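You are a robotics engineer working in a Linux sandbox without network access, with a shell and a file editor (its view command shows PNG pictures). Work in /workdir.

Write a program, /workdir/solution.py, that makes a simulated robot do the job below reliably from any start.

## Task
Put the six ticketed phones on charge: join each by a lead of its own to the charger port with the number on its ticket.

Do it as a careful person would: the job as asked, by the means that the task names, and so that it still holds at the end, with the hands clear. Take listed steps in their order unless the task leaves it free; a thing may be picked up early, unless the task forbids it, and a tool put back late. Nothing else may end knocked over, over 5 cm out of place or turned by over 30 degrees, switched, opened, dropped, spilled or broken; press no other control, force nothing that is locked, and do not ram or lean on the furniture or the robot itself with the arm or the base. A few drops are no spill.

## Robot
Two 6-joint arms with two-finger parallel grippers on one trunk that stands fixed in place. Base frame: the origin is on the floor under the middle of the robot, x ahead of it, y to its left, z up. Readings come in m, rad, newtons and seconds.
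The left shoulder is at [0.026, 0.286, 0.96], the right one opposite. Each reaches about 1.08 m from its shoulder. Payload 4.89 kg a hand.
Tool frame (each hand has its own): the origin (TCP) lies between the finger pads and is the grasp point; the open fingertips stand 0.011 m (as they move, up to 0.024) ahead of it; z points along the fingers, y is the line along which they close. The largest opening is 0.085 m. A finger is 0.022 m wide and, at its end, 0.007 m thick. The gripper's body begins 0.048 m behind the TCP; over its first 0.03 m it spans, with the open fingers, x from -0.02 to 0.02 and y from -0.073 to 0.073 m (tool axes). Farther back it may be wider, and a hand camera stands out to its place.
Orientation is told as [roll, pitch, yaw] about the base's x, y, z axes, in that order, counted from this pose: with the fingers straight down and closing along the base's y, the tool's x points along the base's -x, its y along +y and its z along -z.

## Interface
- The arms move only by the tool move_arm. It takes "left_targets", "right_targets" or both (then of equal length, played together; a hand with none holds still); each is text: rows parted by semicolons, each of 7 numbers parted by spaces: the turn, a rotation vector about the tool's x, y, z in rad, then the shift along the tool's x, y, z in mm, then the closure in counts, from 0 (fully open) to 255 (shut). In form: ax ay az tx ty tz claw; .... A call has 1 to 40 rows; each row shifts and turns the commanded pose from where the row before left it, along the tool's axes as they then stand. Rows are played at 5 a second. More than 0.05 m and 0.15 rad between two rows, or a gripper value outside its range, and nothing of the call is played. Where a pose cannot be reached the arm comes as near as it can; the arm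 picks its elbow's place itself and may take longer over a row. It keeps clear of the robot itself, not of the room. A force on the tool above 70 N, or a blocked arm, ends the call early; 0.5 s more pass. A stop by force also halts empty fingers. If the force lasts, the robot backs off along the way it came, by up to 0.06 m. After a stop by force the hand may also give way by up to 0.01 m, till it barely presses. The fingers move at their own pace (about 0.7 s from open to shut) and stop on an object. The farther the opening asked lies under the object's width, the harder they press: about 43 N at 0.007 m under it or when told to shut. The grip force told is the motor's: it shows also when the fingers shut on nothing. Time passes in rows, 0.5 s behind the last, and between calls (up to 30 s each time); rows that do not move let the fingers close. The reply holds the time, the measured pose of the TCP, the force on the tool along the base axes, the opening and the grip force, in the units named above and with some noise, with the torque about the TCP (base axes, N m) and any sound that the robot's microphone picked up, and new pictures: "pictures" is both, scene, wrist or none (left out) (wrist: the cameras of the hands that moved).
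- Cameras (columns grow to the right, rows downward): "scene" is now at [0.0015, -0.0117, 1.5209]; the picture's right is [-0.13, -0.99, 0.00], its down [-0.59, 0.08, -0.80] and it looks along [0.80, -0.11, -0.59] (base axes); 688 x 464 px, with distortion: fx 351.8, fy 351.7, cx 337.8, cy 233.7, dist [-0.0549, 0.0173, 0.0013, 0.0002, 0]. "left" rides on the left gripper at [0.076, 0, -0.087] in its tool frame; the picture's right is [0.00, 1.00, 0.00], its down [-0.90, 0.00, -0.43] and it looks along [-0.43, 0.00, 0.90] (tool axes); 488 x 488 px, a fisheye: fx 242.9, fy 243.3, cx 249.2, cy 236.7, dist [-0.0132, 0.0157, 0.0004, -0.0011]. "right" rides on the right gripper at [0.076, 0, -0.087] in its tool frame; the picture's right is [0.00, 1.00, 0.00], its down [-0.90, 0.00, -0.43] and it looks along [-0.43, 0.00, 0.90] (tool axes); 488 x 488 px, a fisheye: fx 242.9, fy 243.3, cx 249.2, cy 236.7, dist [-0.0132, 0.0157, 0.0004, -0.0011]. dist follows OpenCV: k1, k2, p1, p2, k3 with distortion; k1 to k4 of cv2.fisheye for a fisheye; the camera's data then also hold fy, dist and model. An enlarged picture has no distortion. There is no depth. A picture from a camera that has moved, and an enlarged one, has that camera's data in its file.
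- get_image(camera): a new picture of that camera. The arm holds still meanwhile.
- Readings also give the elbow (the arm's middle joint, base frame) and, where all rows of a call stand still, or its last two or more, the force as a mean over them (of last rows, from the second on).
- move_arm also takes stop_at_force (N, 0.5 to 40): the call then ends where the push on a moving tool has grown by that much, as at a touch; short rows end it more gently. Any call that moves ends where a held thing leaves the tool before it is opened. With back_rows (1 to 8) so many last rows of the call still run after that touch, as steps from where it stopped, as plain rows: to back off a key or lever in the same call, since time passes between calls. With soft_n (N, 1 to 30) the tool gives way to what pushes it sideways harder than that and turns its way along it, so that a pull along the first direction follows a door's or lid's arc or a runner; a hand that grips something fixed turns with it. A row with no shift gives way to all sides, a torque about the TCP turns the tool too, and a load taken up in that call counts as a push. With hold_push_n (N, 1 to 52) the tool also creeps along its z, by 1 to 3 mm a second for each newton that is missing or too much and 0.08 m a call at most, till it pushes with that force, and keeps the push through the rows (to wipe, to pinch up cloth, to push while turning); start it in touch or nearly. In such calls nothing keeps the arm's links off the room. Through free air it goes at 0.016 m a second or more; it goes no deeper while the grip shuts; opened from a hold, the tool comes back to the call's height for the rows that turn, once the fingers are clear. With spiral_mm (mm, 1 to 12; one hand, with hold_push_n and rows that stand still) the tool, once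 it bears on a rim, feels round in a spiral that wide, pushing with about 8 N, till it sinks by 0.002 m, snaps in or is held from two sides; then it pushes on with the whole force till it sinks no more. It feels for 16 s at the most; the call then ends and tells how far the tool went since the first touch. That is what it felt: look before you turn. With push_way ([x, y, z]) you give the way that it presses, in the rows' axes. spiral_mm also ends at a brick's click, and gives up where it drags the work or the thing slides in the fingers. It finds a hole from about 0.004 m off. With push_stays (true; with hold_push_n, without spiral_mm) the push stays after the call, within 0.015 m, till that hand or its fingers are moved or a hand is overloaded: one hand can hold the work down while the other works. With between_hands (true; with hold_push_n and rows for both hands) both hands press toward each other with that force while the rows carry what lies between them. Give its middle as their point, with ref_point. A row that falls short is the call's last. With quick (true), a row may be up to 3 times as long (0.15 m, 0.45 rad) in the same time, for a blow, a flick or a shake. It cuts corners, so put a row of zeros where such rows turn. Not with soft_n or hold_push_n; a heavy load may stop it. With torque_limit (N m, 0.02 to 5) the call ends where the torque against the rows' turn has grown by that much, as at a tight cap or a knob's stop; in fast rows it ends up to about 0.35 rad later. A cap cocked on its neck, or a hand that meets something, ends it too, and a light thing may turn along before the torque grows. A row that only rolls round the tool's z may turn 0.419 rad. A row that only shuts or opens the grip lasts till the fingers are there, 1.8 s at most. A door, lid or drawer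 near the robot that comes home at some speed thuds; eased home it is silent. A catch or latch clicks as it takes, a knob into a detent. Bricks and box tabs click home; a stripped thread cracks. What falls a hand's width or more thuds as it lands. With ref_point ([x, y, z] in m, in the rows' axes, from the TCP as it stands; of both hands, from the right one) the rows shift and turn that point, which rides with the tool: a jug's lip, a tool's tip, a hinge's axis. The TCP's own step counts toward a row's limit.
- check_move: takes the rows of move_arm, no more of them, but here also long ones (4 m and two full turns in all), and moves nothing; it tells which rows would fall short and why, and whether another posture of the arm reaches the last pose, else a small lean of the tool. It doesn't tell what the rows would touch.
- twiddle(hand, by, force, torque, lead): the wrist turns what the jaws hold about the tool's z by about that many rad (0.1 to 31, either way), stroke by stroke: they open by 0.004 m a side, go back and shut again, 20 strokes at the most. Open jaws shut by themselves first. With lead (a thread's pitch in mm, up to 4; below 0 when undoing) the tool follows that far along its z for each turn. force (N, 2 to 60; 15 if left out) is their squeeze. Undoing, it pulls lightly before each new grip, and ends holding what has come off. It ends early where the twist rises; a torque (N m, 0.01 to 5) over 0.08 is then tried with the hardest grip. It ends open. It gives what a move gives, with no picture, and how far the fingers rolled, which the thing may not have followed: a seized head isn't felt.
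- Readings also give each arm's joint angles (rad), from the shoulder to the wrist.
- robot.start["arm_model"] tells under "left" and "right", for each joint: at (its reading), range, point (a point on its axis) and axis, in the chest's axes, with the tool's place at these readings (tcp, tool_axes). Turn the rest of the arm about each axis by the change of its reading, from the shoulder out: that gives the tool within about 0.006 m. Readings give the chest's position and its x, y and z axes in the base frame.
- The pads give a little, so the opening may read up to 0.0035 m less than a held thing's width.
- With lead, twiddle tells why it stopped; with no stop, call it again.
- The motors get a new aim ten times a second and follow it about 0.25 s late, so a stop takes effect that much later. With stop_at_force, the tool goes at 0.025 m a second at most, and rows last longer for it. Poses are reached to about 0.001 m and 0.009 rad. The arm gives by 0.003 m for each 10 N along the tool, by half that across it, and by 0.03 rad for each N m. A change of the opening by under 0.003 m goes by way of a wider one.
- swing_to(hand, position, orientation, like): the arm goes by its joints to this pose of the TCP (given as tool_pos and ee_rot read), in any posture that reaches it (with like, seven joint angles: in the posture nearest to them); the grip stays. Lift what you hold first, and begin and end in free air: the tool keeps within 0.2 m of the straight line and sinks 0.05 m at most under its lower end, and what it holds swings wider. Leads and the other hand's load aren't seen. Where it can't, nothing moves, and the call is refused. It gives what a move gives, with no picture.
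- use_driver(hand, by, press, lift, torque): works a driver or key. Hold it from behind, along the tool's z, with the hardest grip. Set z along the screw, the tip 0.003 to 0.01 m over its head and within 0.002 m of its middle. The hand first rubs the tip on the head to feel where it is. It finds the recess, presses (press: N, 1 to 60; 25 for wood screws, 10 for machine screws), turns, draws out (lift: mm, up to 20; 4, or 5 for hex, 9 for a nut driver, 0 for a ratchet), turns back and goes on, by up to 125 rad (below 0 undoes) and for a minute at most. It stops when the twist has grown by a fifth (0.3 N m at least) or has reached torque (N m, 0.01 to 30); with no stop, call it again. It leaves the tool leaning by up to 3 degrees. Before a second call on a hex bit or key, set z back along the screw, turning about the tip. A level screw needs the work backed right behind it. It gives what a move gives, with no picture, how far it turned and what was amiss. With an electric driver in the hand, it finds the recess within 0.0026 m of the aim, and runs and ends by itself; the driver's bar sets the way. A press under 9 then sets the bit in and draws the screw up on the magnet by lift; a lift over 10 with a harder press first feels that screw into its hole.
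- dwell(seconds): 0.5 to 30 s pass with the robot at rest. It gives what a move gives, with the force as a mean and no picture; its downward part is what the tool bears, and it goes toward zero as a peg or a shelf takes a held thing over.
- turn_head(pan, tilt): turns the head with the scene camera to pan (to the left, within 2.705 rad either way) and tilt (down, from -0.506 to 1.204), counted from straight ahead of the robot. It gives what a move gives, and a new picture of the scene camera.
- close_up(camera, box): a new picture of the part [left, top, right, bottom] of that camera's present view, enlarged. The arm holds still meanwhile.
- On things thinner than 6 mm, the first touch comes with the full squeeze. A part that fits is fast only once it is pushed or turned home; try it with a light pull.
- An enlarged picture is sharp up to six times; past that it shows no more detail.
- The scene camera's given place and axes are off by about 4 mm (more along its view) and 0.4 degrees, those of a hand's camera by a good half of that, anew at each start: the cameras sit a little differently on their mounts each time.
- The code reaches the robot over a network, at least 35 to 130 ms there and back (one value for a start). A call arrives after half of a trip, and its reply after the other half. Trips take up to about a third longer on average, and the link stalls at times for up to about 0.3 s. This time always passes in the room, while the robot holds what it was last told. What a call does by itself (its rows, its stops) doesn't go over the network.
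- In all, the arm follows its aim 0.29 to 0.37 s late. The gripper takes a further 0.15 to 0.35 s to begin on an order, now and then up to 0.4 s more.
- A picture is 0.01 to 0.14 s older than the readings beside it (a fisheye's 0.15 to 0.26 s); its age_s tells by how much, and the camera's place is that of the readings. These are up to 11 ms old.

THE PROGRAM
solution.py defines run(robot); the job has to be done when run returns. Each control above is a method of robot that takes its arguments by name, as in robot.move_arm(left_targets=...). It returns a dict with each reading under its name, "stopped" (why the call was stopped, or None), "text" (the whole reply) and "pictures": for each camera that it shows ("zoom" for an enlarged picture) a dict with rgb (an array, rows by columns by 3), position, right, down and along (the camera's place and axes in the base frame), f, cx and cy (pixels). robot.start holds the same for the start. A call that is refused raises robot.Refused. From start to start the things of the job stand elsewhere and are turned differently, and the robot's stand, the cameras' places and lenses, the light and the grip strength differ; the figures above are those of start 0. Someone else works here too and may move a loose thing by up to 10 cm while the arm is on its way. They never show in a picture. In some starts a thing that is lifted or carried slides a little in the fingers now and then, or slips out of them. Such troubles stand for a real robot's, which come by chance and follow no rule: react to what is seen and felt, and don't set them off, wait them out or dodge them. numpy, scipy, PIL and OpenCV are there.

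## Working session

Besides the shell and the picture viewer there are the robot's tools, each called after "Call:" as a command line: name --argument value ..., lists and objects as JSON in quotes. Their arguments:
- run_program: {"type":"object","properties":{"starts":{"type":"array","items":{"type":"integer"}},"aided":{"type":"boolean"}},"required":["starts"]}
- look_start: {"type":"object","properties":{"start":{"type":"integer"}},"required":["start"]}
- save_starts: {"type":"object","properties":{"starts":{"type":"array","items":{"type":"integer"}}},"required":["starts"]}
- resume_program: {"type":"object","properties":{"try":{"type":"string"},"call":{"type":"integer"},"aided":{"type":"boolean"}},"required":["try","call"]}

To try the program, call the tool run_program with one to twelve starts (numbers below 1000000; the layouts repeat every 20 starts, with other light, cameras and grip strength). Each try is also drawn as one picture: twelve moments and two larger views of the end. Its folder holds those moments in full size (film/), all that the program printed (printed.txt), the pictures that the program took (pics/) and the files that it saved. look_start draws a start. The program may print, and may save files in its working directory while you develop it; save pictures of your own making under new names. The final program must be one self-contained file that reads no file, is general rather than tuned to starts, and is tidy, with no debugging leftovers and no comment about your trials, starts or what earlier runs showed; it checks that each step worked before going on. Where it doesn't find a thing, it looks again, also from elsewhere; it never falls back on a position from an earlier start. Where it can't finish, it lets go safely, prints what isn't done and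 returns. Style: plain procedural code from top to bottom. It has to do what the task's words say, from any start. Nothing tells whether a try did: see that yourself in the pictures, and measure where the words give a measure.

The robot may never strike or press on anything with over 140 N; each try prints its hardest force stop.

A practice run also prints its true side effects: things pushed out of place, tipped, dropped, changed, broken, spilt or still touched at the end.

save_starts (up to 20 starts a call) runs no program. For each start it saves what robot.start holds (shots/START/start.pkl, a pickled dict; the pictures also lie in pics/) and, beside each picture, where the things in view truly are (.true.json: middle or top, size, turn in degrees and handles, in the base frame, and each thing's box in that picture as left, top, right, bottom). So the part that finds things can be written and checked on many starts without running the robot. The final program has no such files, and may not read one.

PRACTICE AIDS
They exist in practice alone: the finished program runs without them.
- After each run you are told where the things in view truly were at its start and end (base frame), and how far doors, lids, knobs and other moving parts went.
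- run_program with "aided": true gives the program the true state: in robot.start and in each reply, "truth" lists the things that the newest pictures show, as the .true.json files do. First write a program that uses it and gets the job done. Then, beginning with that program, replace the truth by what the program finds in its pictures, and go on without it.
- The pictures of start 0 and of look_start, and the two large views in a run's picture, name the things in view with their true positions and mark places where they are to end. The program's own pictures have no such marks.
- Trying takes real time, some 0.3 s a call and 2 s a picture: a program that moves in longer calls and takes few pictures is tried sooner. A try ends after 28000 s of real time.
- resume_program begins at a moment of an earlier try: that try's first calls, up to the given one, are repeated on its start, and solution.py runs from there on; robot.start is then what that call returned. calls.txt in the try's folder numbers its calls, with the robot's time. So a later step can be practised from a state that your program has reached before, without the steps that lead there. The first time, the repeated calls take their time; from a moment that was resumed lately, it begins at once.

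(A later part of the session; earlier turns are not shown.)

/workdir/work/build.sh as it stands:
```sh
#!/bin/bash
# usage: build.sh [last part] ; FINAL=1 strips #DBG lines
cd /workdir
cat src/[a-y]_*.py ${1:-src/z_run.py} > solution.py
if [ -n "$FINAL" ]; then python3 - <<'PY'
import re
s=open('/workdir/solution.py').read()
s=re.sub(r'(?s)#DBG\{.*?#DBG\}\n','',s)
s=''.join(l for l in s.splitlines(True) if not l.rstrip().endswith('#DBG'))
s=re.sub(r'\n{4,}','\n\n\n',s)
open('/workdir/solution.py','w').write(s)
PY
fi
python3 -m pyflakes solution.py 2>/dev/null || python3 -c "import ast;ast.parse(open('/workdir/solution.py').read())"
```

```bash
cd /workdir && cat src/h_insert.py src/z_run.py
```

```text
# ================================================================ lining the plugs up
def crowding(job, end, spot):
    """How much the other plugs are in the way of a plug laid at a spot."""
    others = [other["socket"] - 0.02 * about_z(job["station"]["yaw"])[:, 0] if other["seated"] else other["seen"]["centre"]
              for other in job["ends"] if other is not end and (other["seated"] or other["seen"])]
    gaps = np.abs((np.reshape(others, (-1, 3)) - spot) @ about_z(job["station"]["yaw"]))
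    return float(np.sum(ramp(gaps[:, 1], 0.034, 0.02) * ramp(gaps[:, 0], 0.055, 0.04)))


def row_spot(job, end):
    """A plug's place in the row, or the nearest one that has room."""
    left = about_z(job["station"]["yaw"])[:, 1]
    return min((end["row"] + shift * left for shift in np.arange(-14, 15) * 0.004),
               key=lambda spot: crowding(job, end, spot) + 8 * np.linalg.norm(spot - end["row"]))


def in_row(job, end):
    plug = end["seen"]
    return (plug is not None and np.linalg.norm((plug["centre"] - end["row"])[:2]) < 0.014
            and abs(wrap(plug["yaw"] - job["station"]["yaw"])) < 0.6)


def trouble(job, end, waiting):
    """How awkward it is to put this plug into the row now: by its grip, the room there, and the waiting
    plugs on which its cable would come to lie. Plugs that lie far back and near the hand go first."""
    plug = end["seen"]
    if plug is None:
        return 200 + 30 * end["moves"]
    start = end["row"][:2]
    line = (plug["centre"] - 0.08 * about_z(plug["yaw"])[:, 0])[:2] - start
    harm = 0
    for other in waiting:
        if other is not end and other["seen"]:
            offset = other["seen"]["centre"][:2] - start
            harm += ramp(np.linalg.norm(offset - np.clip(offset @ line / (line @ line), 0, 1) * line), 0.035, 0.015)
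    way = np.linalg.norm(job["arms"][job["hand"]]["pos"][:2] - plug["centre"][:2]) if job["hand"] else 0
    return (min(plug["grip"]["cost"], 60) + 80 * crowding(job, end, end["row"]) + 25 * harm + 30 * end["moves"]
            + 60 * in_station(job["station"], plug["centre"])[0] + 40 * way)


def take_up(job, arm, end):
    """Grip the plug under the hand, or move a cable off it first. Gives how it is held, or None."""
    plug = end["seen"]
    grip = plug["grip"]
    note("GRIP", end["colour"], end["kind"], arm["hand"], 1000 * in_station(job["station"], plug["centre"])[:2], float(plug["yaw"]), "s%.0f l%.0f t%d c%.0f cov%d" % (1000 * grip["shift"], 1000 * grip["lift"], grip["true"], grip["cost"], grip["covered"]))  #DBG
    if (grip["cost"] > 35 or grip["covered"]) and end["uncovered"] < 3:
        end["uncovered"] += 1
        if uncover(job, arm, end):
            return None
    hold = grasp(job, arm, plug)
    end["tried"] = [] if hold else end["tried"] + [grip]
    if hold and not -0.015 < grip["shift"] < 0.003:
        draw = np.copysign(0.025, grip["shift"]) * about_z(plug["yaw"])[:, 0]
        play(job["robot"], arm, leg_rows(arm, arm["pos"] + draw + [0, 0, 0.005], step=0.006), stop_at_force=3)
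    return hold


def line_up(job):
    """Lay all plugs in a row in front of the phones, where no cable can come to lie on them."""
    while True:
        waiting = [end for end in job["ends"] if not in_row(job, end) and end["moves"] < 5]
        if not waiting:
            return
        end = min(waiting, key=lambda end: trouble(job, end, waiting))
        note("PICK", end["colour"], end["kind"], [round(trouble(job, e, waiting)) for e in waiting])  #DBG
        expected = end["seen"]["grip"]["cost"] if end["seen"] else np.inf
        arm = locate(job, end, end["row"])
        if arm is None:
            end["moves"] += 3
            draw_out(job, end)
            continue
        if end["seen"]["grip"]["cost"] > expected + 15:
            end["moves"] += 0.2
            continue
        end["moves"] += 1
        origin = end["seen"]["centre"]
        hold = take_up(job, arm, end)
        if hold:
            lay_down(job, arm, end, hold, row_spot(job, end))
            middle = in_station(job["station"], (origin + 2 * end["seen"]["centre"]) / 3)
            place = in_base(job["station"], -0.09, middle[1], 0)
            note_plugs(job, table_picture(job, arm, place, job["station"]["yaw"], True), LEADS)


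# ================================================================ plugging in
def gap_to_home(job, arm, end, hold):
    """How far the held plug has still to go into its socket."""
    pos, axes = measured_pose(arm["reply"], arm["hand"])
    note("gap", 1000 * (about_z(job["station"]["yaw"]).T @ (end["socket"] - pos - axes @ hold["middle"]) - [BODY_LENGTH / 2, 0, 0]))  #DBG
    return about_z(job["station"]["yaw"])[:, 0] @ (end["socket"] - pos - axes @ hold["middle"]) - BODY_LENGTH / 2


def push(job, arm):
    """Push forward with a limited force until the tool goes no farther; true if something snapped in."""
    snapped = False
    for rows in (8, 4, 4, 4):
        before = measured_pose(arm["reply"], arm["hand"])[0]
        reply = play(job["robot"], arm, still_rows(arm, rows), hold_push_n=PUSH_FORCE, push_way=[-1, 0, 0])
        snapped |= "snap" in reply["text"]
        if reply["stopped"] or not holds(arm) or np.linalg.norm(measured_pose(reply, arm["hand"])[0] - before) < 0.0008:
            break
    return snapped


def ease_off(job, arm, opening):
    """Take the push off a seated plug and leave it."""
    force = np.array(arm["reply"][arm["hand"] + "_force"])
    ahead = about_z(job["station"]["yaw"])[:, 0]
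    play(job["robot"], arm, leg_rows(arm, arm["pos"] + 0.7 * ARM_GIVE * (force @ ahead) * ahead))
    let_go(job, arm, opening)


def insert(job, arm, end, hold):
    """Carry the held plug to its socket and push it home; true once it has snapped in."""
    robot, shape = job["robot"], PLUGS[end["kind"]]
    frame, axes = about_z(job["station"]["yaw"]), tool_axes(job["station"]["yaw"])
    tip = hold["middle"] - [BODY_LENGTH / 2 + shape["metal"][0], 0, 0]
    if not carry(job, arm, end["socket"] + frame @ [-0.008, 0, 0] - axes @ tip, axes):
        return False
#DBG{
    pos, ax = measured_pose(arm["reply"], arm["hand"])
    event("inhand", hand_picture(robot, arm, outline(pos + ax @ hold["middle"], job["station"]["yaw"], 0.04, 0.05))["index"], end["colour"], end["kind"], hold)
#DBG}
    for side, up in ((0, 0), (0, 0.0018), (0, -0.0018), (0, 0.0036)):
        aim = end["socket"] + frame @ [-0.004, side, up + shape["aim_over"]]
        play(robot, arm, leg_rows(arm, aim - axes @ tip, axes, step=0.006), stop_at_force=4)
        trim(robot, arm, aim, [0.002, 0.0006, 0.0007], tip)
        if not holds(arm):
            return False
        gap_to_home(job, arm, end, hold)  #DBG
        snapped = push(job, arm)
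        gap = gap_to_home(job, arm, end, hold)
        if snapped and holds(arm):
            return True
        back = arm["pos"] - frame[:, 0] * (shape["metal"][0] + 0.01 - gap)
        play(robot, arm, leg_rows(arm, back, step=0.005))
    return False


def plug_in(job, end):
    """Seat one end of a lead. A plug that is badly held or will not go in is laid down and gripped afresh."""
    for _ in range(6):
        arm = locate(job, end, end["socket"])
        if arm is None:
            draw_out(job, end)
            arm = locate(job, end, end["socket"])
        if arm is None:
            return
        hold = take_up(job, arm, end)
        if hold is None:
            continue
        if hold["true"] and insert(job, arm, end, hold):
            end["seated"] = True
            ease_off(job, arm, PLUGS[end["kind"]]["width"] + 0.004)
            return
        lay_down(job, arm, end, hold, row_spot(job, end))


def check_seat(job, end):
    """Look at a plug in its socket. One that stands out is pressed home by its boot; one that is gone
    counts as loose again. True if it sits well."""
    station, shape = job["station"], PLUGS[end["kind"]]
    ahead = about_z(station["yaw"])[:, 0]
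    for pressed in range(3):
        arm = take_arm(job, end["socket"] + 0.01 * ahead)
        pic = table_picture(job, arm, end["socket"] - 0.024 * ahead, station["yaw"], False, hide_seated=False)
        plug, offset, turn = seat_of(job, pic, end)
        note("SEAT", pic["index"], end["colour"], end["kind"], plug["score"], 1000 * offset[:2], float(np.degrees(turn)))  #DBG
        out = offset[0] - shape["flush"]
        if plug["score"] > 0.5 and out < 0.0013 + 0.0006 * pressed and abs(turn) < 0.07 + 0.03 * pressed:
            return True
        boot = plug["centre"] - (BODY_LENGTH + FINGER_WIDTH + 0.005) / 2 * about_z(plug["yaw"])[:, 0] - [0, 0, 0.003]
        if plug["score"] < 0.5 or pressed == 2 or not pinch(job, arm, boot, station["yaw"], BOOT_WIDTH, 0.003):
            break
        push(job, arm)
        ease_off(job, arm, BOOT_WIDTH + 2 * FINGER_PLAY)
    end["seated"] = False
    end["seen"] = dict(end["seen"], centre=np.array([*(end["socket"] - 0.03 * ahead)[:2], end["seen"]["centre"][2]]), yaw=station["yaw"])
    return False


# ================================================================ the job
def set_up(job):
    """Find the station, measure it with both hand cameras and find the phones' sockets."""
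    robot, arms = job["robot"], job["arms"]
    play_both(robot, arms, {hand: leg_rows(arms[hand], PARK[hand], tool_axes(0)) for hand in HANDS})
    station = job["station"] = find_station(robot)
    if station is None:
        return False
    sightings, station["sockets"] = [], []
    for hand, phone_y in zip(HANDS, (PHONE_Y[:3], PHONE_Y[3:])):
        park(job)
        job["hand"] = hand
        if not any(calibrate(robot, arms, station, hand, sightings) for _ in range(2)):
            return False
        station["sockets"] += find_phone_sockets(robot, arms[hand], station, phone_y)
    return True


def assign_leads(job):
    """Give the leads to the phones in the order in which they lie, and sort the plugs so that the inner
    leads come first: then no plug has to be fetched from under a lead that is already in."""
    station = job["station"]
    across = {colour: np.mean([in_station(station, end["seen"]["centre"])[1] for end in job["ends"]
                               if end["colour"] == colour and end["seen"]] or [0]) for colour in LEADS}
    colours = sorted(LEADS, key=lambda colour: -across[colour])
    for end in job["ends"]:
        phone = colours.index(end["colour"])
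        y, end["ticket"] = PHONE_Y[phone], station["tickets"][phone]
        end["turn"] = (abs(y), -y, end["kind"] == "large")
        if end["kind"] == "small":
            end["socket"] = station["sockets"][phone]
        else:
            port = station["port_numbers"].index(end["ticket"])
            end["socket"] = in_base(station, 0, PORT_Y[port], PLUGS["large"]["socket_z"])
            y -= np.copysign(0.04, y)
        end["row"] = in_base(station, ROW_X, y, 0)
    job["ends"].sort(key=lambda end: end["turn"])


def charge_phones(job):
    if not set_up(job):
        return
    survey(job)
    assign_leads(job)
    line_up(job)
    note("LINED UP", job["arms"][job["hand"]]["reply"]["time"])  #DBG
    for _ in range(4):
        for end in job["ends"]:
            if not end["seated"]:
                plug_in(job, end)
        seated = [end for end in job["ends"] if end["seated"]]
        for end in sorted(seated, key=lambda end: in_station(job["station"], end["socket"])[1]):
            check_seat(job, end)
        if all(end["seated"] for end in job["ends"]):
            return


def run(robot):
    ends = [dict(colour=colour, kind=kind, seen=None, seated=False, tried=[], moves=0, uncovered=0)
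            for colour in LEADS for kind in PLUGS]
    job = dict(robot=robot, arms={hand: new_arm(robot.start, hand) for hand in HANDS}, hand=None, station=None, ends=ends)
    try:  #DBG
        charge_phones(job)
        park(job)
    finally:  #DBG
        dump(job)  #DBG
    for end in ends:
        if not end["seated"]:
            print("Not done: the %s plug of the %s lead is not in its socket." % (end["kind"], end["colour"]))
```

```bash
cd /workdir && work/build.sh
```

```text
(no output)
```

Call:
run_program --starts '[0,6,12,18]'

```text
start 0: the program ran to its end; ended at 666 s after 433 calls; force stops 0; side effects: none; picture: runs/009_start0/film.png
truly, at the start (base frame, m): white charging lead middle [0.663, 0.22, 0.742]; large white plug middle [0.756, 0.17, 0.744], turned -102.0 degrees; small white plug middle [0.767, 0.229, 0.743], turned -102.0 degrees; red charging lead middle [0.643, 0.106, 0.742]; large red plug middle [0.737, 0.058, 0.744], turned -100.0 degrees; small red plug middle [0.747, 0.118, 0.743], turned -100.0 degrees; black charging lead middle [0.658, -0.017, 0.742]; large black plug middle [0.75, -0.07, 0.744], turned -104.0 degrees; small black plug middle [0.763, -0.011, 0.743], turned -104.0 degrees; blue charging lead middle [0.654, -0.146, 0.742]; large blue plug middle [0.755, -0.118, 0.744], turned -91.0 degrees; small blue plug middle [0.753, -0.178, 0.743], turned -91.0 degrees; grey charging lead middle [0.637, -0.292, 0.743]; large grey plug middle [0.727, -0.236, 0.744], turned -73.0 degrees; small grey plug middle [0.74, -0.295, 0.743], turned -74.0 degrees; green charging lead middle [0.62, -0.374, 0.742]
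truly, at the end (base frame, m): white charging lead middle [0.724, 0.081, 0.756]; large white plug middle [0.803, -0.046, 0.762], turned -90.0 degrees; small white plug middle [0.803, 0.208, 0.764], turned -90.0 degrees; red charging lead middle [0.712, 0.029, 0.752]; large red plug middle [0.803, -0.072, 0.761], turned -90.0 degrees; small red plug middle [0.803, 0.128, 0.764], turned -90.0 degrees; black charging lead middle [0.703, 0.017, 0.749]; large black plug middle [0.803, -0.02, 0.761], turned -90.0 degrees; small black plug middle [0.803, 0.048, 0.764], turned -90.0 degrees; blue charging lead middle [0.704, -0.187, 0.749]; large blue plug middle [0.803, -0.15, 0.761], turned -90.0 degrees; small blue plug middle [0.803, -0.217, 0.764], turned -90.0 degrees; grey charging lead middle [0.713, -0.199, 0.752]; large grey plug middle [0.803, -0.098, 0.761], turned -90.0 degrees; small grey plug middle [0.803, -0.297, 0.764], turned -90.0 degrees; green charging lead middle [0.724, -0.251, 0.755]

start 6: the program ran to its end; ended at 667 s after 442 calls; force stops 0; side effects: none; picture: runs/009_start6/film.png
truly, at the start (base frame, m): white charging lead middle [0.591, 0.116, 0.742]; large white plug middle [0.691, 0.084, 0.744], turned -91.0 degrees; small white plug middle [0.691, 0.144, 0.743], turned -91.0 degrees; red charging lead middle [0.596, 0.013, 0.742]; large red plug middle [0.692, -0.032, 0.744], turned -98.0 degrees; small red plug middle [0.699, 0.028, 0.743], turned -98.0 degrees; black charging lead middle [0.669, 0.062, 0.745]; large black plug middle [0.765, 0.022, 0.744], turned -97.0 degrees; small black plug middle [0.771, 0.082, 0.743], turned -97.0 degrees; blue charging lead middle [0.606, -0.167, 0.742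]; large blue plug middle [0.694, -0.112, 0.744], turned -68.0 degrees; small blue plug middle [0.711, -0.167, 0.743], turned -77.0 degrees; grey charging lead middle [0.673, -0.253, 0.742]; large grey plug middle [0.77, -0.21, 0.744], turned -78.0 degrees; small grey plug middle [0.774, -0.269, 0.743], turned -83.0 degrees; green charging lead middle [0.646, -0.338, 0.742]
truly, at the end (base frame, m): white charging lead middle [0.725, 0.082, 0.754]; large white plug middle [0.803, -0.046, 0.763], turned -92.0 degrees; small white plug middle [0.803, 0.208, 0.764], turned -90.0 degrees; red charging lead middle [0.703, 0.017, 0.749]; large red plug middle [0.803, -0.02, 0.761], turned -90.0 degrees; small red plug middle [0.803, 0.048, 0.764], turned -90.0 degrees; black charging lead middle [0.712, 0.028, 0.753]; large black plug middle [0.803, -0.072, 0.761], turned -91.0 degrees; small black plug middle [0.803, 0.128, 0.764], turned -90.0 degrees; blue charging lead middle [0.704, -0.187, 0.749]; large blue plug middle [0.803, -0.15, 0.761], turned -89.0 degrees; small blue plug middle [0.803, -0.218, 0.764], turned -90.0 degrees; grey charging lead middle [0.713, -0.197, 0.752]; large grey plug middle [0.802, -0.097, 0.761], turned -93.0 degrees; small grey plug middle [0.803, -0.298, 0.764], turned -90.0 degrees; green charging lead middle [0.724, -0.252, 0.755]

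start 12: the program ran to its end; ended at 1532 s after 1035 calls; force stops 2, the hardest at 70 N; side effects: none; picture: runs/009_start12/film.png
truly, at the start (base frame, m): white charging lead middle [0.516, 0.345, 0.742]; large white plug middle [0.612, 0.3, 0.744], turned -99.0 degrees; small white plug middle [0.619, 0.359, 0.743], turned -99.0 degrees; red charging lead middle [0.49, 0.178, 0.742]; large red plug middle [0.588, 0.139, 0.744], turned -95.0 degrees; small red plug middle [0.592, 0.198, 0.743], turned -95.0 degrees; black charging lead middle [0.509, 0.054, 0.742]; large black plug middle [0.61, 0.025, 0.744], turned -89.0 degrees; small black plug middle [0.609, 0.085, 0.743], turned -90.0 degrees; blue charging lead middle [0.519, -0.072, 0.745]; large blue plug middle [0.607, -0.015, 0.744], turned -75.0 degrees; small blue plug middle [0.622, -0.073, 0.743], turned -75.0 degrees; grey charging lead middle [0.448, -0.085, 0.742]; large grey plug middle [0.543, -0.041, 0.744], turned -82.0 degrees; small grey plug middle [0.551, -0.1, 0.743], turned -82.0 degrees; green charging lead middle [0.52, -0.228, 0.742]
truly, at the end (base frame, m): white charging lead middle [0.574, 0.181, 0.756]; large white plug middle [0.653, 0.054, 0.761], turned -90.0 degrees; small white plug middle [0.653, 0.308, 0.764], turned -90.0 degrees; red charging lead middle [0.562, 0.128, 0.752]; large red plug middle [0.652, 0.028, 0.761], turned -89.0 degrees; small red plug middle [0.653, 0.228, 0.764], turned -90.0 degrees; black charging lead middle [0.554, 0.127, 0.75]; large black plug middle [0.653, 0.08, 0.762], turned -90.0 degrees; small black plug middle [0.652, 0.149, 0.764], turned -90.0 degrees; blue charging lead middle [0.539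, -0.15, 0.743]; large blue plug middle [0.631, -0.063, 0.745], turned -58.0 degrees; small blue plug middle [0.616, -0.143, 0.743], turned -51.0 degrees; grey charging lead middle [0.548, -0.193, 0.747]; large grey plug middle [0.641, -0.153, 0.745], turned -85.0 degrees; small grey plug middle [0.651, -0.201, 0.763], turned -82.0 degrees; green charging lead middle [0.575, -0.152, 0.753]
Not done: the small plug of the blue lead is not in its socket.
Not done: the large plug of the blue lead is not in its socket.
Not done: the small plug of the grey lead is not in its socket.
Not done: the large plug of the grey lead is not in its socket.

start 18: the program ran to its end; ended at 666 s after 430 calls; force stops 0; side effects: none; picture: runs/009_start18/film.png
truly, at the start (base frame, m): white charging lead middle [0.524, 0.374, 0.742]; large white plug middle [0.597, 0.299, 0.744], turned -119.0 degrees; small white plug middle [0.625, 0.352, 0.743], turned -119.0 degrees; red charging lead middle [0.488, 0.193, 0.742]; large red plug middle [0.592, 0.176, 0.744], turned -82.0 degrees; small red plug middle [0.583, 0.235, 0.743], turned -82.0 degrees; black charging lead middle [0.477, 0.091, 0.742]; large black plug middle [0.582, 0.077, 0.744], turned -81.0 degrees; small black plug middle [0.571, 0.136, 0.743], turned -81.0 degrees; blue charging lead middle [0.49, -0.058, 0.743]; large blue plug middle [0.577, -0.012, 0.744], turned -70.0 degrees; small blue plug middle [0.597, -0.069, 0.743], turned -70.0 degrees; grey charging lead middle [0.402, -0.04, 0.74]; large grey plug middle [0.506, -0.056, 0.744], turned -115.0 degrees; small grey plug middle [0.48, -0.11, 0.743], turned -115.0 degrees; green charging lead middle [0.425, -0.19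, 0.742]
truly, at the end (base frame, m): white charging lead middle [0.575, 0.181, 0.756]; large white plug middle [0.653, 0.054, 0.762], turned -90.0 degrees; small white plug middle [0.653, 0.308, 0.764], turned -90.0 degrees; red charging lead middle [0.562, 0.129, 0.752]; large red plug middle [0.653, 0.028, 0.761], turned -90.0 degrees; small red plug middle [0.653, 0.228, 0.764], turned -90.0 degrees; black charging lead middle [0.554, 0.117, 0.75]; large black plug middle [0.653, 0.08, 0.761], turned -90.0 degrees; small black plug middle [0.653, 0.148, 0.764], turned -90.0 degrees; blue charging lead middle [0.556, -0.067, 0.749]; large blue plug middle [0.653, -0.05, 0.761], turned -90.0 degrees; small blue plug middle [0.653, -0.118, 0.764], turned -90.0 degrees; grey charging lead middle [0.563, -0.099, 0.75]; large grey plug middle [0.653, 0.002, 0.761], turned -91.0 degrees; small grey plug middle [0.653, -0.198, 0.764], turned -90.0 degrees; green charging lead middle [0.574, -0.152, 0.754]
```

View /workdir/runs/009_start12/film.png

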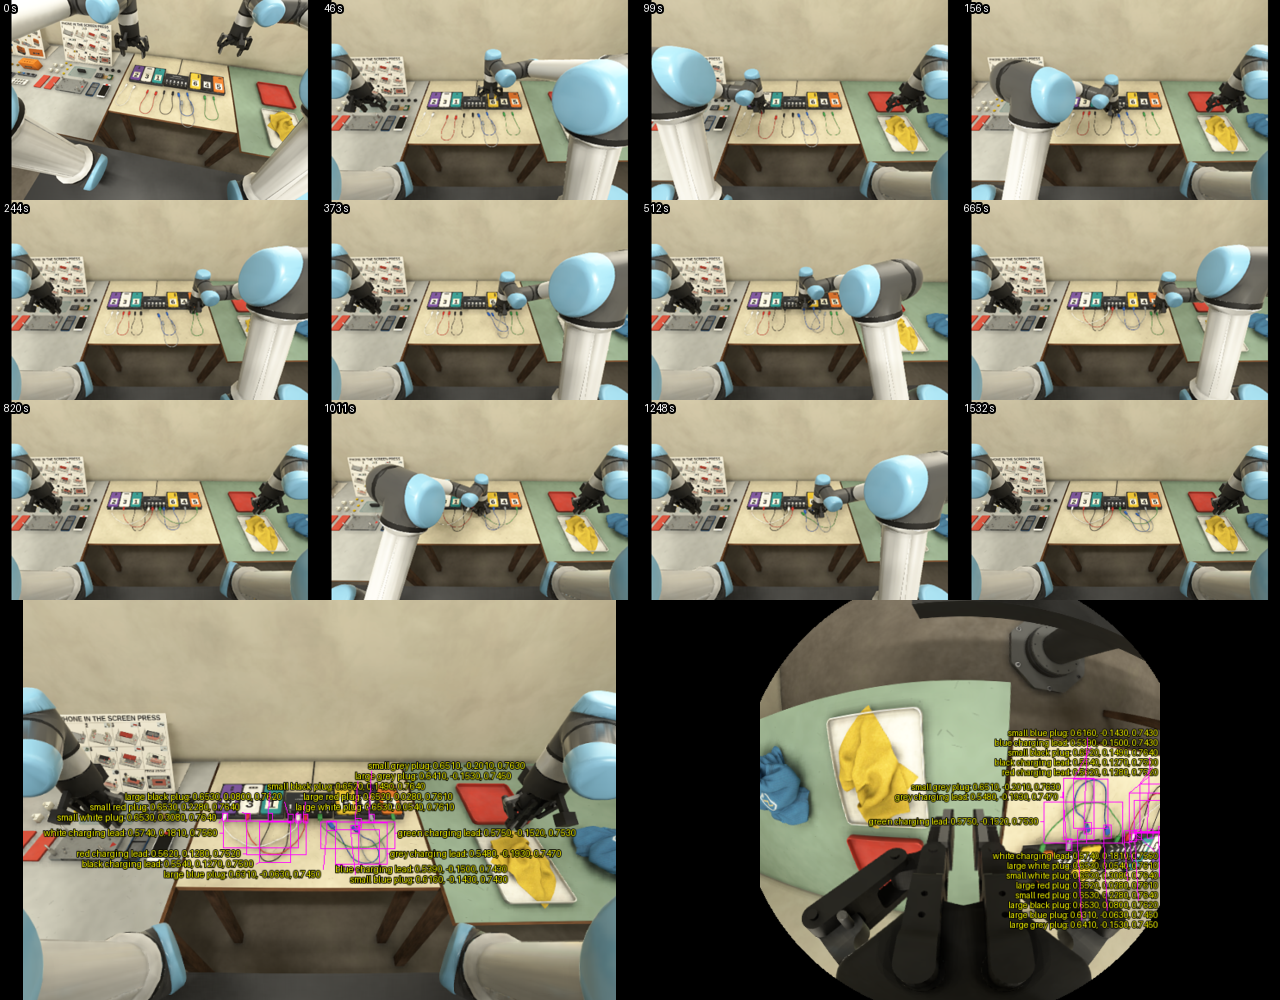

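```bash
cd /workdir && cp -r src work/src_009 && grep -v "^  mv" runs/009_start12/log.txt | cut -c1-170 | sed -n 20,330p
```

```text
fit [664.13  15.1  739.35  -0.88   2.6   -1.72   2.49  -2.93   0.87  -1.29   1.18   1.56  -4.76  -3.27  -0.25  -1.62] rms 0.55
ports 6 0.87
fit [664.09  15.09 739.52  -1.62   2.68  -1.7    2.44  -3.4    0.32  -0.94   1.05   2.21  -5.    -1.2   -0.02  -1.08] rms 0.57
socket [-0.03 -0.12  0.  ] 0.52
socket [0.07 0.34 0.  ] 0.39
socket [0.14 0.63 0.  ] 0.46
PICK red small [111, 200, 38, 140, 1, 101, 174, 75, 106, 1, 20, 122]
GRIP red small left [-71.41 183.48] -0.09 s-5 l1 t1 c0 cov0
pinch [0.6  0.55 0.38]
opening 12.50 25.50
PICK red large [107, 200, 34, 136, -1, 171, 72, 106, 0, 16, 118]
GRIP red large left [-76.41 123.58] -0.09 s-5 l1 t1 c0 cov0
pinch [0.3  0.24 0.88]
opening 15.90 24.50
PICK black small [0, 200, 32, 134, 169, 70, 108, 2, 14, 117]
GRIP black small left [-54.4   71.01] 0.00 s-5 l1 t1 c0 cov0
pinch [ 0.7  -0.39 -0.12]
opening 12.40 24.80
PICK black large [1, 31, 132, 168, 69, 110, 4, 13, 115]
GRIP black large left [-53.25  11.12] -0.12 s-5 l1 t1 c0 cov0
pinch [ 0.31 -0.1   0.18]
opening 16.00 24.70
PICK white large [29, 131, 166, 76, 111, 6, 11, 113]
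GRIP white large left [-53.45 284.53] -0.15 s-5 l1 t1 c0 cov0
pinch [-0.25 -0.04 -0.12]
opening 15.90 25.30
PICK white small [37, 139, 174, 84, 1, 19, 121]
GRIP white small left [-44.93 344.26] -0.13 s-5 l1 t1 c0 cov0
pinch [ 0.04 -0.19  0.08]
opening 12.50 25.00
PICK green small [38, 141, 175, 86, 21, 123]
GRIP green small right [ -40.64 -262.63] 0.09 s-5 l1 t1 c0 cov0
pinch [-0.65  0.95  0.28]
opening 12.30 24.30
PICK green large [30, 138, 165, 82, 0]
GRIP green large right [ -46.28 -203.65] 0.09 s-5 l1 t1 c0 cov0
pinch [-0.1   0.35  0.78]
opening 16.10 24.90
PICK blue small [32, 136, 46, 55]
GRIP blue small right [-41.57 -87.43] 0.27 s-5 l1 t1 c0 cov0
pinch [-0.35 -0.01  0.08]
opening 12.70 24.80
PICK grey small [27, -4, 38]
GRIP grey small right [-112.93 -115.37] 0.13 s-5 l1 t1 c0 cov0
pinch [0.29 0.07 0.48]
opening 12.40 24.10
PICK grey large [34, 27, 15]
GRIP grey large right [-100.05  -84.87] 0.62 s-5 l4 t0 c17 cov0
pinch [ 0.47  0.51 -0.22]
opening 15.90 25.20
PICK blue large [31, 0]
GRIP blue large right [-65.44 -39.21] 0.93 s-5 l1 t1 c0 cov0
pinch [-0.38 -0.18  0.28]
opening 16.20 24.70
PICK blue small [33]
GRIP blue small right [ -18.65 -133.27] 0.70 s-6 l1 t1 c0 cov0
pinch [ 0.07 -0.29 -0.12]
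opening 12.90 25.30
PICK grey large [54]
GRIP grey large right [ -53.18 -189.06] -0.23 s-25 l1 t0 c22 cov0
pinch [-0.05 -0.26 -0.12]
opening 6.00 22.90
PICK grey small [27]
GRIP grey small right [ -63.32 -203.45] -0.05 s-5 l1 t1 c0 cov0
pinch [0.26 0.69 0.58]
opening 12.40 24.50
LINED UP 400.80
GRIP black small left [-38.8  133.21] 0.05 s-5 l1 t1 c0 cov0
pinch [-0.81 -0.59 -0.22]
opening 12.60 25.00
gap [10.72  0.25 -0.15]
gap [-2.15  0.78  0.26]
GRIP black large left [-37.79  92.32] 0.12 s-5 l1 t1 c0 cov0
pinch [0.61 0.03 0.28]
opening 16.00 25.20
gap [13.22 -0.01 -0.72]
gap [-1.38  0.31 -0.04]
GRIP blue small right [ -47.46 -124.79] 0.38 s-10 l1 t1 c8 cov0
pinch [-0.22  0.1   7.98]
GRIP blue small right [ -47.46 -124.84] 0.38 s-18 l1 t0 c18 cov0
pinch [-0.08  0.48 -0.42]
opening 12.70 24.40
GRIP blue small right [ -37.97 -132.34] 0.04 s-5 l1 t1 c0 cov0
pinch [ 0.09  0.49 -0.32]
opening 12.70 25.10
gap [10.5   0.57 -0.24]
gap [-1.55 -0.22  0.55]
GRIP blue large right [-55.96 -94.91] 0.16 s-5 l1 t1 c0 cov0
pinch [ 0.36  0.14 -0.32]
opening 16.00 24.80
gap [13.12 -0.05 -0.39]
gap [-0.64 -0.08 -0.02]
GRIP red small left [-38.24 214.17] -0.01 s-5 l1 t1 c0 cov0
pinch [ 0.3   0.01 -0.42]
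opening 12.90 24.90
gap [10.56  0.09 -0.11]
gap [-1.9   0.33  0.43]
GRIP red large left [-37.49 173.53] 0.07 s-5 l1 t1 c0 cov0
pinch [ 0.51  0.46 -0.32]
opening 16.20 24.60
gap [13.24  0.24 -0.8 ]
gap [-0.87  0.27 -0.42]
GRIP grey small right [ -41.06 -211.24] -0.31 s-5 l1 t1 c0 cov0
pinch [ 0.38  0.46 -0.02]
opening 12.70 24.90
gap [10.21 -0.41  0.04]
gap [-1.53 -0.28  0.94]
GRIP grey large right [ -23.25 -176.43] -0.42 s-5 l1 t1 c0 cov0
pinch [ 0.42 -0.01 -0.22]
opening 16.00 24.80
gap [12.71  0.16 -0.61]
gap [-0.71 -0.17 -0.43]
GRIP white small left [-37.87 293.42] -0.01 s-5 l1 t1 c0 cov0
pinch [ 1.21  0.07 -0.02]
opening 12.40 24.90
gap [10.21 -0.24  0.2 ]
gap [-0.74 -0.01  0.47]
GRIP white large left [-38.92 253.38] 0.05 s-5 l1 t1 c0 cov0
pinch [1.12 0.33 0.18]
opening 16.00 24.50
gap [11.73 -0.46 -1.17]
gap [-0.21 -0.04 -0.81]
GRIP green small right [ -38.37 -293.62] -0.03 s-5 l1 t1 c0 cov0
pinch [-0.84  0.64 -0.12]
opening 12.40 24.20
gap [11.4  -0.42  0.48]
gap [-1.91 -0.43  0.88]
GRIP green large right [ -37.35 -252.46] -0.11 s-5 l1 t1 c0 cov0
pinch [ 1.24 -0.13  0.08]
opening 16.10 25.40
gap [12.98  0.19 -0.5 ]
gap [-0.38 -0.14 -0.03]
SEAT 78 green small 0.94 [-1.17 -0.65] -0.76
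SEAT 79 grey small 0.93 [-1.17 -0.32] -0.76
SEAT 80 blue small 0.94 [-1.   -0.33] -0.76
SEAT 81 blue large 0.97 [ 0.5 -0.5] 0.76
SEAT 82 green large 0.99 [-0.17 -0.5 ] 0.00
SEAT 83 grey large 0.75 [ 1.51 -0.98] -1.53
pinch [-0.16 -0.91 -0.52]
opening 0.00 15.10
SEAT 84 red large 0.99 [ 0.72 -0.33] 0.00
SEAT 85 white large 0.99 [ 0.68 -0.33] -0.76
SEAT 86 black large 0.91 [-1.    0.33] -0.76
SEAT 87 black small 0.88 [-2.16 -0.32] 4.58
pinch [0.98 0.1  0.52]
opening 6.00 23.80
SEAT 88 black small 0.95 [-1.17 -0.32] -0.76
SEAT 89 red small 0.97 [-1.    0.33] 0.00
SEAT 90 white small 0.95 [-0.5  -0.35] 0.76
GRIP grey large left [-17.87 -11.88] 0.05 s-15 l1 t0 c17 cov1
cable white 54.46
UNCOVER grey large white [-38.69  44.86   1.8 ] -0.11 -0.93
pinch [ 1.33 -0.31  0.78]
opening 5.20 21.90
GRIP grey large left [-17.65 -11.8 ] 0.05 s-16 l1 t0 c18 cov1
cable white 52.96
UNCOVER grey large white [-38.51  46.63   1.8 ] -0.11 -0.95
pinch [ 0.84  0.21 16.78]
search grey large
search grey large
search grey large
search grey large
search grey large
search grey large
search grey large
search grey large
search grey large
cable grey 31.79
DRAW grey large [-54.86 -16.98   1.8 ] 0.31
pinch [-0.3   0.6   0.68]
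opening 1.60 24.70
GRIP grey large left [-17.77 -12.95] -0.04 s-17 l1 t0 c18 cov1
cable white 64.52
UNCOVER grey large white [-45.87  51.88   1.8 ] -0.32 1.50
pinch [-0.5   0.16  0.78]
opening 2.20 25.00
GRIP grey large left [-17.66 -11.29] 0.03 s-16 l1 t0 c18 cov1
pinch [ 1.08  0.1  21.98]
GRIP grey large left [-17.54 -11.52] 0.03 s-24 l1 t0 c22 cov1
pinch [-0.34  0.24 -0.22]
opening 4.40 20.80
GRIP grey large left [-23.15 -18.17] 0.47 s-25 l1 t0 c41 cov0
pinch [-0.32 -0.23  5.68]
opening 0.00 20.30
SEAT 116 green small 0.91 [-1.5  -0.33] -0.76
SEAT 117 grey small 0.95 [-1.17 -0.5 ] -0.76
SEAT 118 blue small 0.95 [-1.17 -0.5 ] 0.00
SEAT 119 blue large 0.97 [ 0.33 -0.  ] 0.76
SEAT 120 green large 0.98 [3.14 3.35] 12.22
pinch [ 0.55 -0.01 -0.22]
opening 6.00 23.80
SEAT 121 green large 0.99 [1.24 1.1 ] 4.58
SEAT 122 red large 0.99 [ 0.61 -0.88] -4.58
pinch [ 0.61 -0.37 -0.32]
opening 5.90 22.70
SEAT 123 red large 0.99 [ 0.3  -0.51] -2.29
SEAT 124 white large 0.98 [ 3.25 -6.51] -22.92
pinch [ 0.36 -1.39  0.68]
opening 0.00 20.20
SEAT 125 black large 0.92 [ 1.35 -2.43] -9.17
pinch [ 0.42 -0.04 -0.32]
opening 0.20 20.10
SEAT 126 black small 0.92 [-1.   -0.67] 0.76
SEAT 127 red small 0.97 [-0.85 -0.  ] 0.00
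SEAT 128 white small 0.95 [-0.65 -0.17] 0.76
GRIP black large left [-16.61  67.89] -0.17 s-25 l1 t0 c38 cov1
cable grey 84.92
UNCOVER black large grey [-45.79 -33.32   1.8 ] 0.52 -0.91
pinch [0.16 0.16 8.08]
GRIP black large left [-18.28  68.39] -0.19 s-25 l1 t0 c45 cov1
cable grey 85.78
UNCOVER black large grey [-45.99 -34.13   1.8 ] 0.52 -1.98
pinch [ 0.26 -0.63  6.88]
GRIP black large left [-18.23  68.25] -0.17 s-25 l1 t0 c49 cov1
cable grey 92.42
UNCOVER black large grey [-52.17 -40.12   1.8 ] 0.52 -2.26
pinch [ 0.05 -0.95  0.68]
opening 2.70 25.00
GRIP black large left [-9.3 67. ] -0.17 s-25 l1 t0 c23 cov1
pinch [-0.37 -0.24 19.08]
GRIP black large left [-11.03  67.03] -0.20 s-25 l1 t0 c43 cov1
pinch [-0.57  0.17 18.38]
GRIP black large left [-17.28  67.35] -0.15 s-25 l1 t0 c95 cov1
pinch [ 1.11 -0.05  2.88]
opening 5.80 22.20
search grey large
GRIP grey large left [-28.84 -47.49] 0.59 s-29 l1 t0 c108 cov1
pinch [ 0.93 -0.1  12.68]
GRIP grey large left [-28.4  -46.88] 0.59 s-29 l1 t0 c139 cov1
pinch [ 0.98 -0.62  8.48]
GRIP grey large left [-29.95 -48.44] 0.62 s-29 l1 t0 c157 cov1
pinch [ 0.6  -0.62 11.88]
GRIP grey large left [-28.12 -46.55] 0.62 s-17 l1 t0 c174 cov0
pinch [ 0.17  0.35 10.58]
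GRIP grey large left [-30.58 -49.27] 0.68 s-9 l1 t1 c175 cov0
pinch [ 0.24 -0.27 10.68]
GRIP grey large left [-30.73 -49.  ] 0.67 s-29 l1 t0 c191 cov0
pinch [0.42 0.1  2.98]
opening 5.50 22.80
GRIP white large left [-64.71  58.15] -0.66 s-5 l1 t1 c0 cov0
pinch [ 0.28 -0.2  -0.52]
opening 16.00 24.50
gap [12.64 -0.02 -0.49]
gap [-0.11  0.44 -0.22]
SEAT 152 green small 0.94 [-1.   -0.33] -0.76
SEAT 153 grey small 0.91 [-0.98 -0.5 ] 0.00
SEAT 154 blue small 0.94 [-0.82 -0.33] 0.00
SEAT 155 blue large 0.57 [9.73 6.86] 2.29
pinch [ 0.74 -0.28  0.88]
opening 0.00 20.60
SEAT 156 green large 0.19 [6.26 8.57] 22.92
SEAT 157 red large 0.99 [ 0.19 -0.32] 0.76
SEAT 158 white large 0.99 [0.5 0.5] -0.76
SEAT 159 black small 0.93 [-1.   -0.85] 0.76
SEAT 160 red small 0.98 [-1.    0.33] 0.76
SEAT 161 white small 0.95 [-0.48 -0.48] 0.76
GRIP black large left [-35.29  94.87] 0.03 s-5 l1 t1 c0 cov0
pinch [0.34 0.42 0.18]
opening 16.10 24.80
gap [11.55  0.33 -1.3 ]
gap [-1.05  0.32 -0.62]
GRIP blue large right [-23.71 -73.86] 0.15 s6 l1 t0 c46 cov0
cable grey 95.10
UNCOVER blue large grey [ -67.72 -173.25    1.8 ] -0.11 1.52
pinch [ 1.01 -1.15  0.78]
opening 5.20 21.30
GRIP blue large right [-23.95 -73.46] 0.15 s7 l1 t0 c40 cov0
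cable grey 134.89
UNCOVER blue large grey [ -91.83 -145.43    1.8 ] 0.10 -0.44
pinch [0.78 0.09 2.08]
opening 2.90 10.40
GRIP blue large right [-23.84 -73.08] 0.15 s6 l1 t0 c40 cov0
cable grey 131.52
UNCOVER blue large grey [-122.4 -187.7    1.8] 0.10 -0.27
pinch [0.32 0.31 1.28]
opening 2.60 24.40
GRIP blue large right [-28.4  -75.76] 0.50 s9 l1 t0 c41 cov0
pinch [ 7.52  2.83 45.18]
GRIP blue large right [-28.46 -75.61] 0.50 s9 l1 t0 c64 cov0
pinch [ 2.79 -0.02 43.98]
GRIP blue large right [-28.21 -75.79] 0.48 s9 l1 t0 c81 cov0
pinch [-1.52 -0.33  5.48]
opening 16.20 24.50
GRIP grey large right [ -36.22 -190.03] 0.23 s8 l1 t0 c18 cov0
pinch [-1.56 -0.33 17.88]
GRIP grey large right [ -36.15 -190.06] 0.24 s16 l1 t0 c22 cov0
pinch [-0.36  0.47 18.98]
GRIP grey large right [ -36.28 -190.13] 0.24 s0 l1 t0 c32 cov0
pinch [ 0.4  -0.52  1.98]
opening 16.10 25.00
GRIP grey large right [ -35.23 -177.22] 0.12 s-15 l1 t0 c27 cov0
pinch [ 0.32 -0.02  0.68]
opening 17.80 24.80
GRIP grey large right [ -36.04 -173.93] 0.03 s15 l1 t0 c22 cov0
pinch [-0.06  0.48  0.28]
opening 16.30 24.80
GRIP grey large right [ -37.59 -174.55] -0.01 s15 l1 t0 c22 cov0
pinch [-0.01  0.7  -0.02]
opening 17.10 24.90
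GRIP green large right [-57.2  -67.14] 0.75 s-25 l1 t0 c55 cov0
cable blue 67.76
UNCOVER green large blue [-63.2  -95.92   1.8 ] 0.52 -15.89
pinch [-0.23  0.23  8.88]
GRIP green large right [-57.15 -67.04] 0.75 s-25 l1 t0 c53 cov0
cable blue 63.63
UNCOVER green large blue [-63.18 -96.04   1.8 ] 0.52 -15.92
pinch [-0.65 -0.16  8.88]
GRIP green large right [-57.22 -67.2 ] 0.75 s-25 l1 t0 c53 cov0
cable blue 78.95
UNCOVER green large blue [-63.22 -95.58   1.8 ] 0.52 -15.88
pinch [0.59 0.39 8.78]
```

```bash
cd /workdir && cat work/show.py work/lib.py && grep -n "SEAT 83" -B3 -A16 runs/009_start12/log.txt | cut -c1-200; grep -n "pop" runs/009_start*/log.txt | cut -c1-220
```

```text
# show.py RUN START kinds(comma) [first last [cols size]]
from lib import *
L=load_run(run_dir(int(sys.argv[1]),int(sys.argv[2]))); kinds=sys.argv[3].split(',')
a,b,cols,size=[int(x) for x in (sys.argv[4:]+['0','999','7','244'][len(sys.argv)-4:])]
ims=[];done=set()
for e in L['events']:
    if (e[0] in kinds or kinds==['all']) and isinstance(e[1],int) and a<=e[1]<=b and e[1] not in done:
        done.add(e[1]); ims.append((pic_of(L,e[1])['rgb'],'%d %s %s'%(e[1],e[0],' '.join(x for x in e[2:4] if isinstance(x,str)))))
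tile(ims,cols,size); print(len(ims))
import sys,pickle,glob,re; sys.path[:0]=['/workdir/work','/workdir']
import numpy as np, cv2
np.set_printoptions(suppress=True,linewidth=200,precision=2)
def run_dir(n,s): return '/workdir/runs/%03d_start%d'%(n,s)
def load_run(d):
    L=pickle.load(open(d+'/log.pkl','rb')); L['files']=sorted(glob.glob(d+'/pics/*_zoom.png')); return L
def pic_of(L,i):
    p=dict(L['pics'][i]); p['rgb']=cv2.imread(L['files'][i])[:,:,::-1].copy(); return p
def tile(ims,cols,size=244,out='/workdir/work/m.png'):
    ims=[(cv2.resize(np.clip(im,0,255).astype(np.uint8),(size,size),interpolation=cv2.INTER_AREA),t) for im,t in ims]
    W=np.zeros((size*((len(ims)+cols-1)//cols),size*cols,3),np.uint8)
    for k,(im,t) in enumerate(ims):
        im=np.ascontiguousarray(im); cv2.putText(im,t,(2,12),0,0.42,(255,0,255),1,cv2.LINE_AA)
        W[k//cols*size:(k//cols+1)*size,k%cols*size:(k%cols+1)*size]=im
    cv2.imwrite(out,W[:,:,::-1])
524-  mv r 710.50 [0.4  0.14 0.21] [-2.   -7.    0.37] [-0.3, -1.3, -0.7] 20.00  
525-SEAT 82 green large 0.99 [-0.17 -0.5 ] 0.00
526-  mv r 712.20 [-0.44  0.24  0.31] [-2.   -7.    0.37] [-0.2, 0.3, -0.4] 20.00  
527:SEAT 83 grey large 0.75 [ 1.51 -0.98] -1.53
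528-  mv r 714.30 [-0.06 -0.01 -0.62] [-2.    2.    0.38] [-0.4, -0.5, 0.2] 13.10  
529-  mv r 715.40 [-0.06  0.09 -0.32] [-1.75  1.75  0.34] [0.6, -0.3, -0.4] 13.10  
530-  mv r 716.90 [-0.16 -0.91 -0.52] [-1.53  1.53  0.29] [-0.6, 0.2, -0.1] 13.10  
531-pinch [-0.16 -0.91 -0.52]
532-  mv r 718.30 [-0.34 -0.59  0.04] [-1.34  1.34  0.26] [-1.4, -0.4, 1.4] 0.00  
533-opening 0.00 15.10
534-  mv r 719.90 [-0.3  -0.52 -0.96] [-1.17  1.17  0.22] [0.4, -0.3, 0.4] 12.70  
535-  mv r 721.00 [ 0.04 -0.55 -0.02] [-1.03  1.03  0.2 ] [-0.1, -0.6, -0.1] 12.70  
536-  mv r 722.60 [ 0.71 -0.96 -0.49] [ 2.   -3.    0.38] [0.8, 0.3, 0.8] 12.70  
537-SEAT 84 red large 0.99 [ 0.72 -0.33] 0.00
538-  mv r 726.40 [ 0.1  0.  -1.8] [-1.99 -5.    1.99] [-0.4, -0.7, -0.3] 12.70  
539-  mv l 730.00 [ 1.89 -0.08  0.31] [ 2.99 -7.01 -3.61] [0.3, -1.2, 0.0] 19.80  
540-SEAT 85 white large 0.99 [ 0.68 -0.33] -0.76
541-  mv l 731.60 [ 2.35 -1.08  1.81] [ 2.99 -7.01 -3.61] [-0.3, 0.2, -0.8] 19.80  
542-SEAT 86 black large 0.91 [-1.    0.33] -0.76
543-  mv l 733.50 [ 0.36 -0.05  1.01] [ 2.99 -7.01 -3.61] [-0.5, 1.0, 0.6] 19.80  
runs/009_start12/log.txt:659:  mv l 877.10 [ 37.42 160.28 -10.72] [ -1.79  16.02 -25.6 ] [-2.6, -0.3, 0.5] 2.20 stopped in row 4 (left hand): the force on the tool passed its limit at 70 N (the readings ['heard: pop']
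runs/009_start12/log.txt:772:  mv l 1010.60 [ 0.05 -0.95  0.68] [-1.42  1.75  1.52] [-1.0, 0.2, 0.8] 10.80  ['heard: pop']
runs/009_start12/log.txt:800:  mv l 1046.10 [ 1.11 -0.05  2.88] [0.  0.5 0.1] [0.7, 0.7, 1.6] 12.50 stopped in row 4 (left hand): the force on the tool changed by as much as was asked; the c ['heard: pop']
runs/009_start12/log.txt:802:  mv l 1047.50 [ 0.19 -0.26  0.09] [ 2.  -1.5  0.1] [0.4, -0.4, 0.7] 5.80  ['heard: pop']
runs/009_start12/log.txt:838:  mv l 1094.30 [-0.83  0.65  0.18] [-1.71  2.72 -1.77] [-2.4, 0.4, 2.2] 22.60  ['heard: pop']
runs/009_start12/log.txt:976:  mv r 1272.70 [-2.08 21.72 -0.7 ] [ 1.06 -0.85 -2.66] [-1.0, -0.9, 0.2] 2.60 stopped in row 4 (right hand): the force on the tool changed by as much as was asked; the  ['heard: pop']
```

```bash
cd /workdir && for s in 0 6 18; do echo == $s; grep -v "^  mv" runs/009_start$s/log.txt | grep -v "^fit\|^ports\|^PICK\|^socket\|^digits" | cut -c1-110 | awk '{printf "%s | ", $0} /^opening|^SEAT/{printf "\n"}' | sed 's/GRIP //; s/pinch/p/; s/opening/o/' | cut -c1-200 | grep -v "t1 c0 cov0" ; done
```

```text
== 0
gap [13.39 -0.16 -1.09] | gap [-0.6  -0.03 -0.2 ] | SEAT 66 green small 0.98 [-1.35 -0.5 ] 0.00 | 
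SEAT 67 grey small 0.94 [-0.86 -0.3 ] -2.29 | 
SEAT 68 blue small 0.92 [-0.85 -1.16] 0.00 | 
SEAT 69 blue large 0.97 [1.11 0.92] 4.58 | 
p [ 0.06 -0.04  0.05] | o 5.60 40.70 | 
SEAT 70 blue large 0.97 [0.67 0.16] 0.76 | 
SEAT 71 green large 0.99 [ 0.02 -0.32] 0.00 | 
SEAT 72 grey large 0.76 [ 0.51 -0.48] -1.53 | 
SEAT 73 red large 0.99 [ 0.5  -0.18] 0.00 | 
SEAT 74 white large 0.99 [0.7  0.17] 0.00 | 
SEAT 75 black large 0.87 [-0.68 -0.17] -0.76 | 
SEAT 76 black small 0.85 [-1.85 -0.04] 3.06 | 
SEAT 77 red small 0.96 [-1.17 -0.32] 0.00 | 
SEAT 78 white small 0.93 [-1.05 -1.08] 1.53 | 
== 6
white large left [-122.76  169.03] -0.11 s-5 l4 t0 c17 cov0 | p [-0.64  0.02 -0.26] | o 15.90 31.60 | 
gap [12.61  0.59 -0.77] | gap [ 0.07  0.79 -0.3 ] | SEAT 73 green small 0.96 [-1.18  0.18] 0.00 | 
SEAT 74 grey small 0.95 [-0.99 -0.15] -1.53 | 
SEAT 75 blue small 0.95 [-0.98  0.15] 0.00 | 
SEAT 76 blue large 0.97 [0.82 0.08] 1.53 | 
SEAT 77 green large 0.99 [0.15 0.5 ] 1.53 | 
SEAT 78 grey large 0.77 [ 1.15 -1.18] 0.00 | 
SEAT 79 black large 0.88 [-0.37 -0.64] -2.29 | 
SEAT 80 white large 0.99 [ 1.03 -0.35] -1.53 | 
SEAT 81 red large 0.99 [ 0.32 -0.19] -0.76 | 
SEAT 82 red small 0.97 [-0.35  0.32] 0.00 | 
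SEAT 83 black small 0.86 [-0.5  -0.02] 1.53 | 
SEAT 84 white small 0.95 [ 0.5  -0.17] 0.76 | 
p [ 0.46  1.24 -0.84] | o 5.60 29.50 | 
SEAT 85 white small 0.95 [ 0.85 -0.35] 0.76 | 
== 18
green large right [-136.49 -171.17] 0.62 s-3 l1 t1 c5 cov0 | p [0.36 0.06 1.22] | o 15.80 26.40 | 
grey large right [ -82.72 -202.65] -1.37 s-17 l1 t0 c18 cov1 | cable white 160 | p [0.5  0.37 2.62] | o 16.90 26.90 | 
gap [12.75 -0.23 -1.19] | gap [-0.67 -0.43 -0.41] | SEAT 71 green small 0.98 [-0.38  1.01] -1.53 | 
SEAT 72 grey small 0.91 [-0.81  0.85] -0.76 | 
SEAT 73 blue small 0.94 [-1.16  0.32] 0.00 | 
SEAT 74 blue large 0.97 [0.5  0.15] 0.76 | 
SEAT 75 green large 0.99 [-0.32  0.5 ] 0.00 | 
SEAT 76 grey large 0.75 [0.83 0.18] -0.76 | 
SEAT 77 red large 0.99 [0.17 0.5 ] 0.00 | 
SEAT 78 white large 0.99 [-0.    0.17] 0.00 | 
SEAT 79 black large 0.90 [-1.5   0.67] -0.76 | 
SEAT 80 black small 0.83 [-2.52  0.67] 0.76 | 
SEAT 81 red small 0.91 [-1.17  0.68] 0.00 | 
SEAT 82 white small 0.89 [-0.82 -0.17] 0.76 | 
```

```bash
cd /workdir/work && python3 show.py 9 12 all 78 92 5 300
```

```text
15
```

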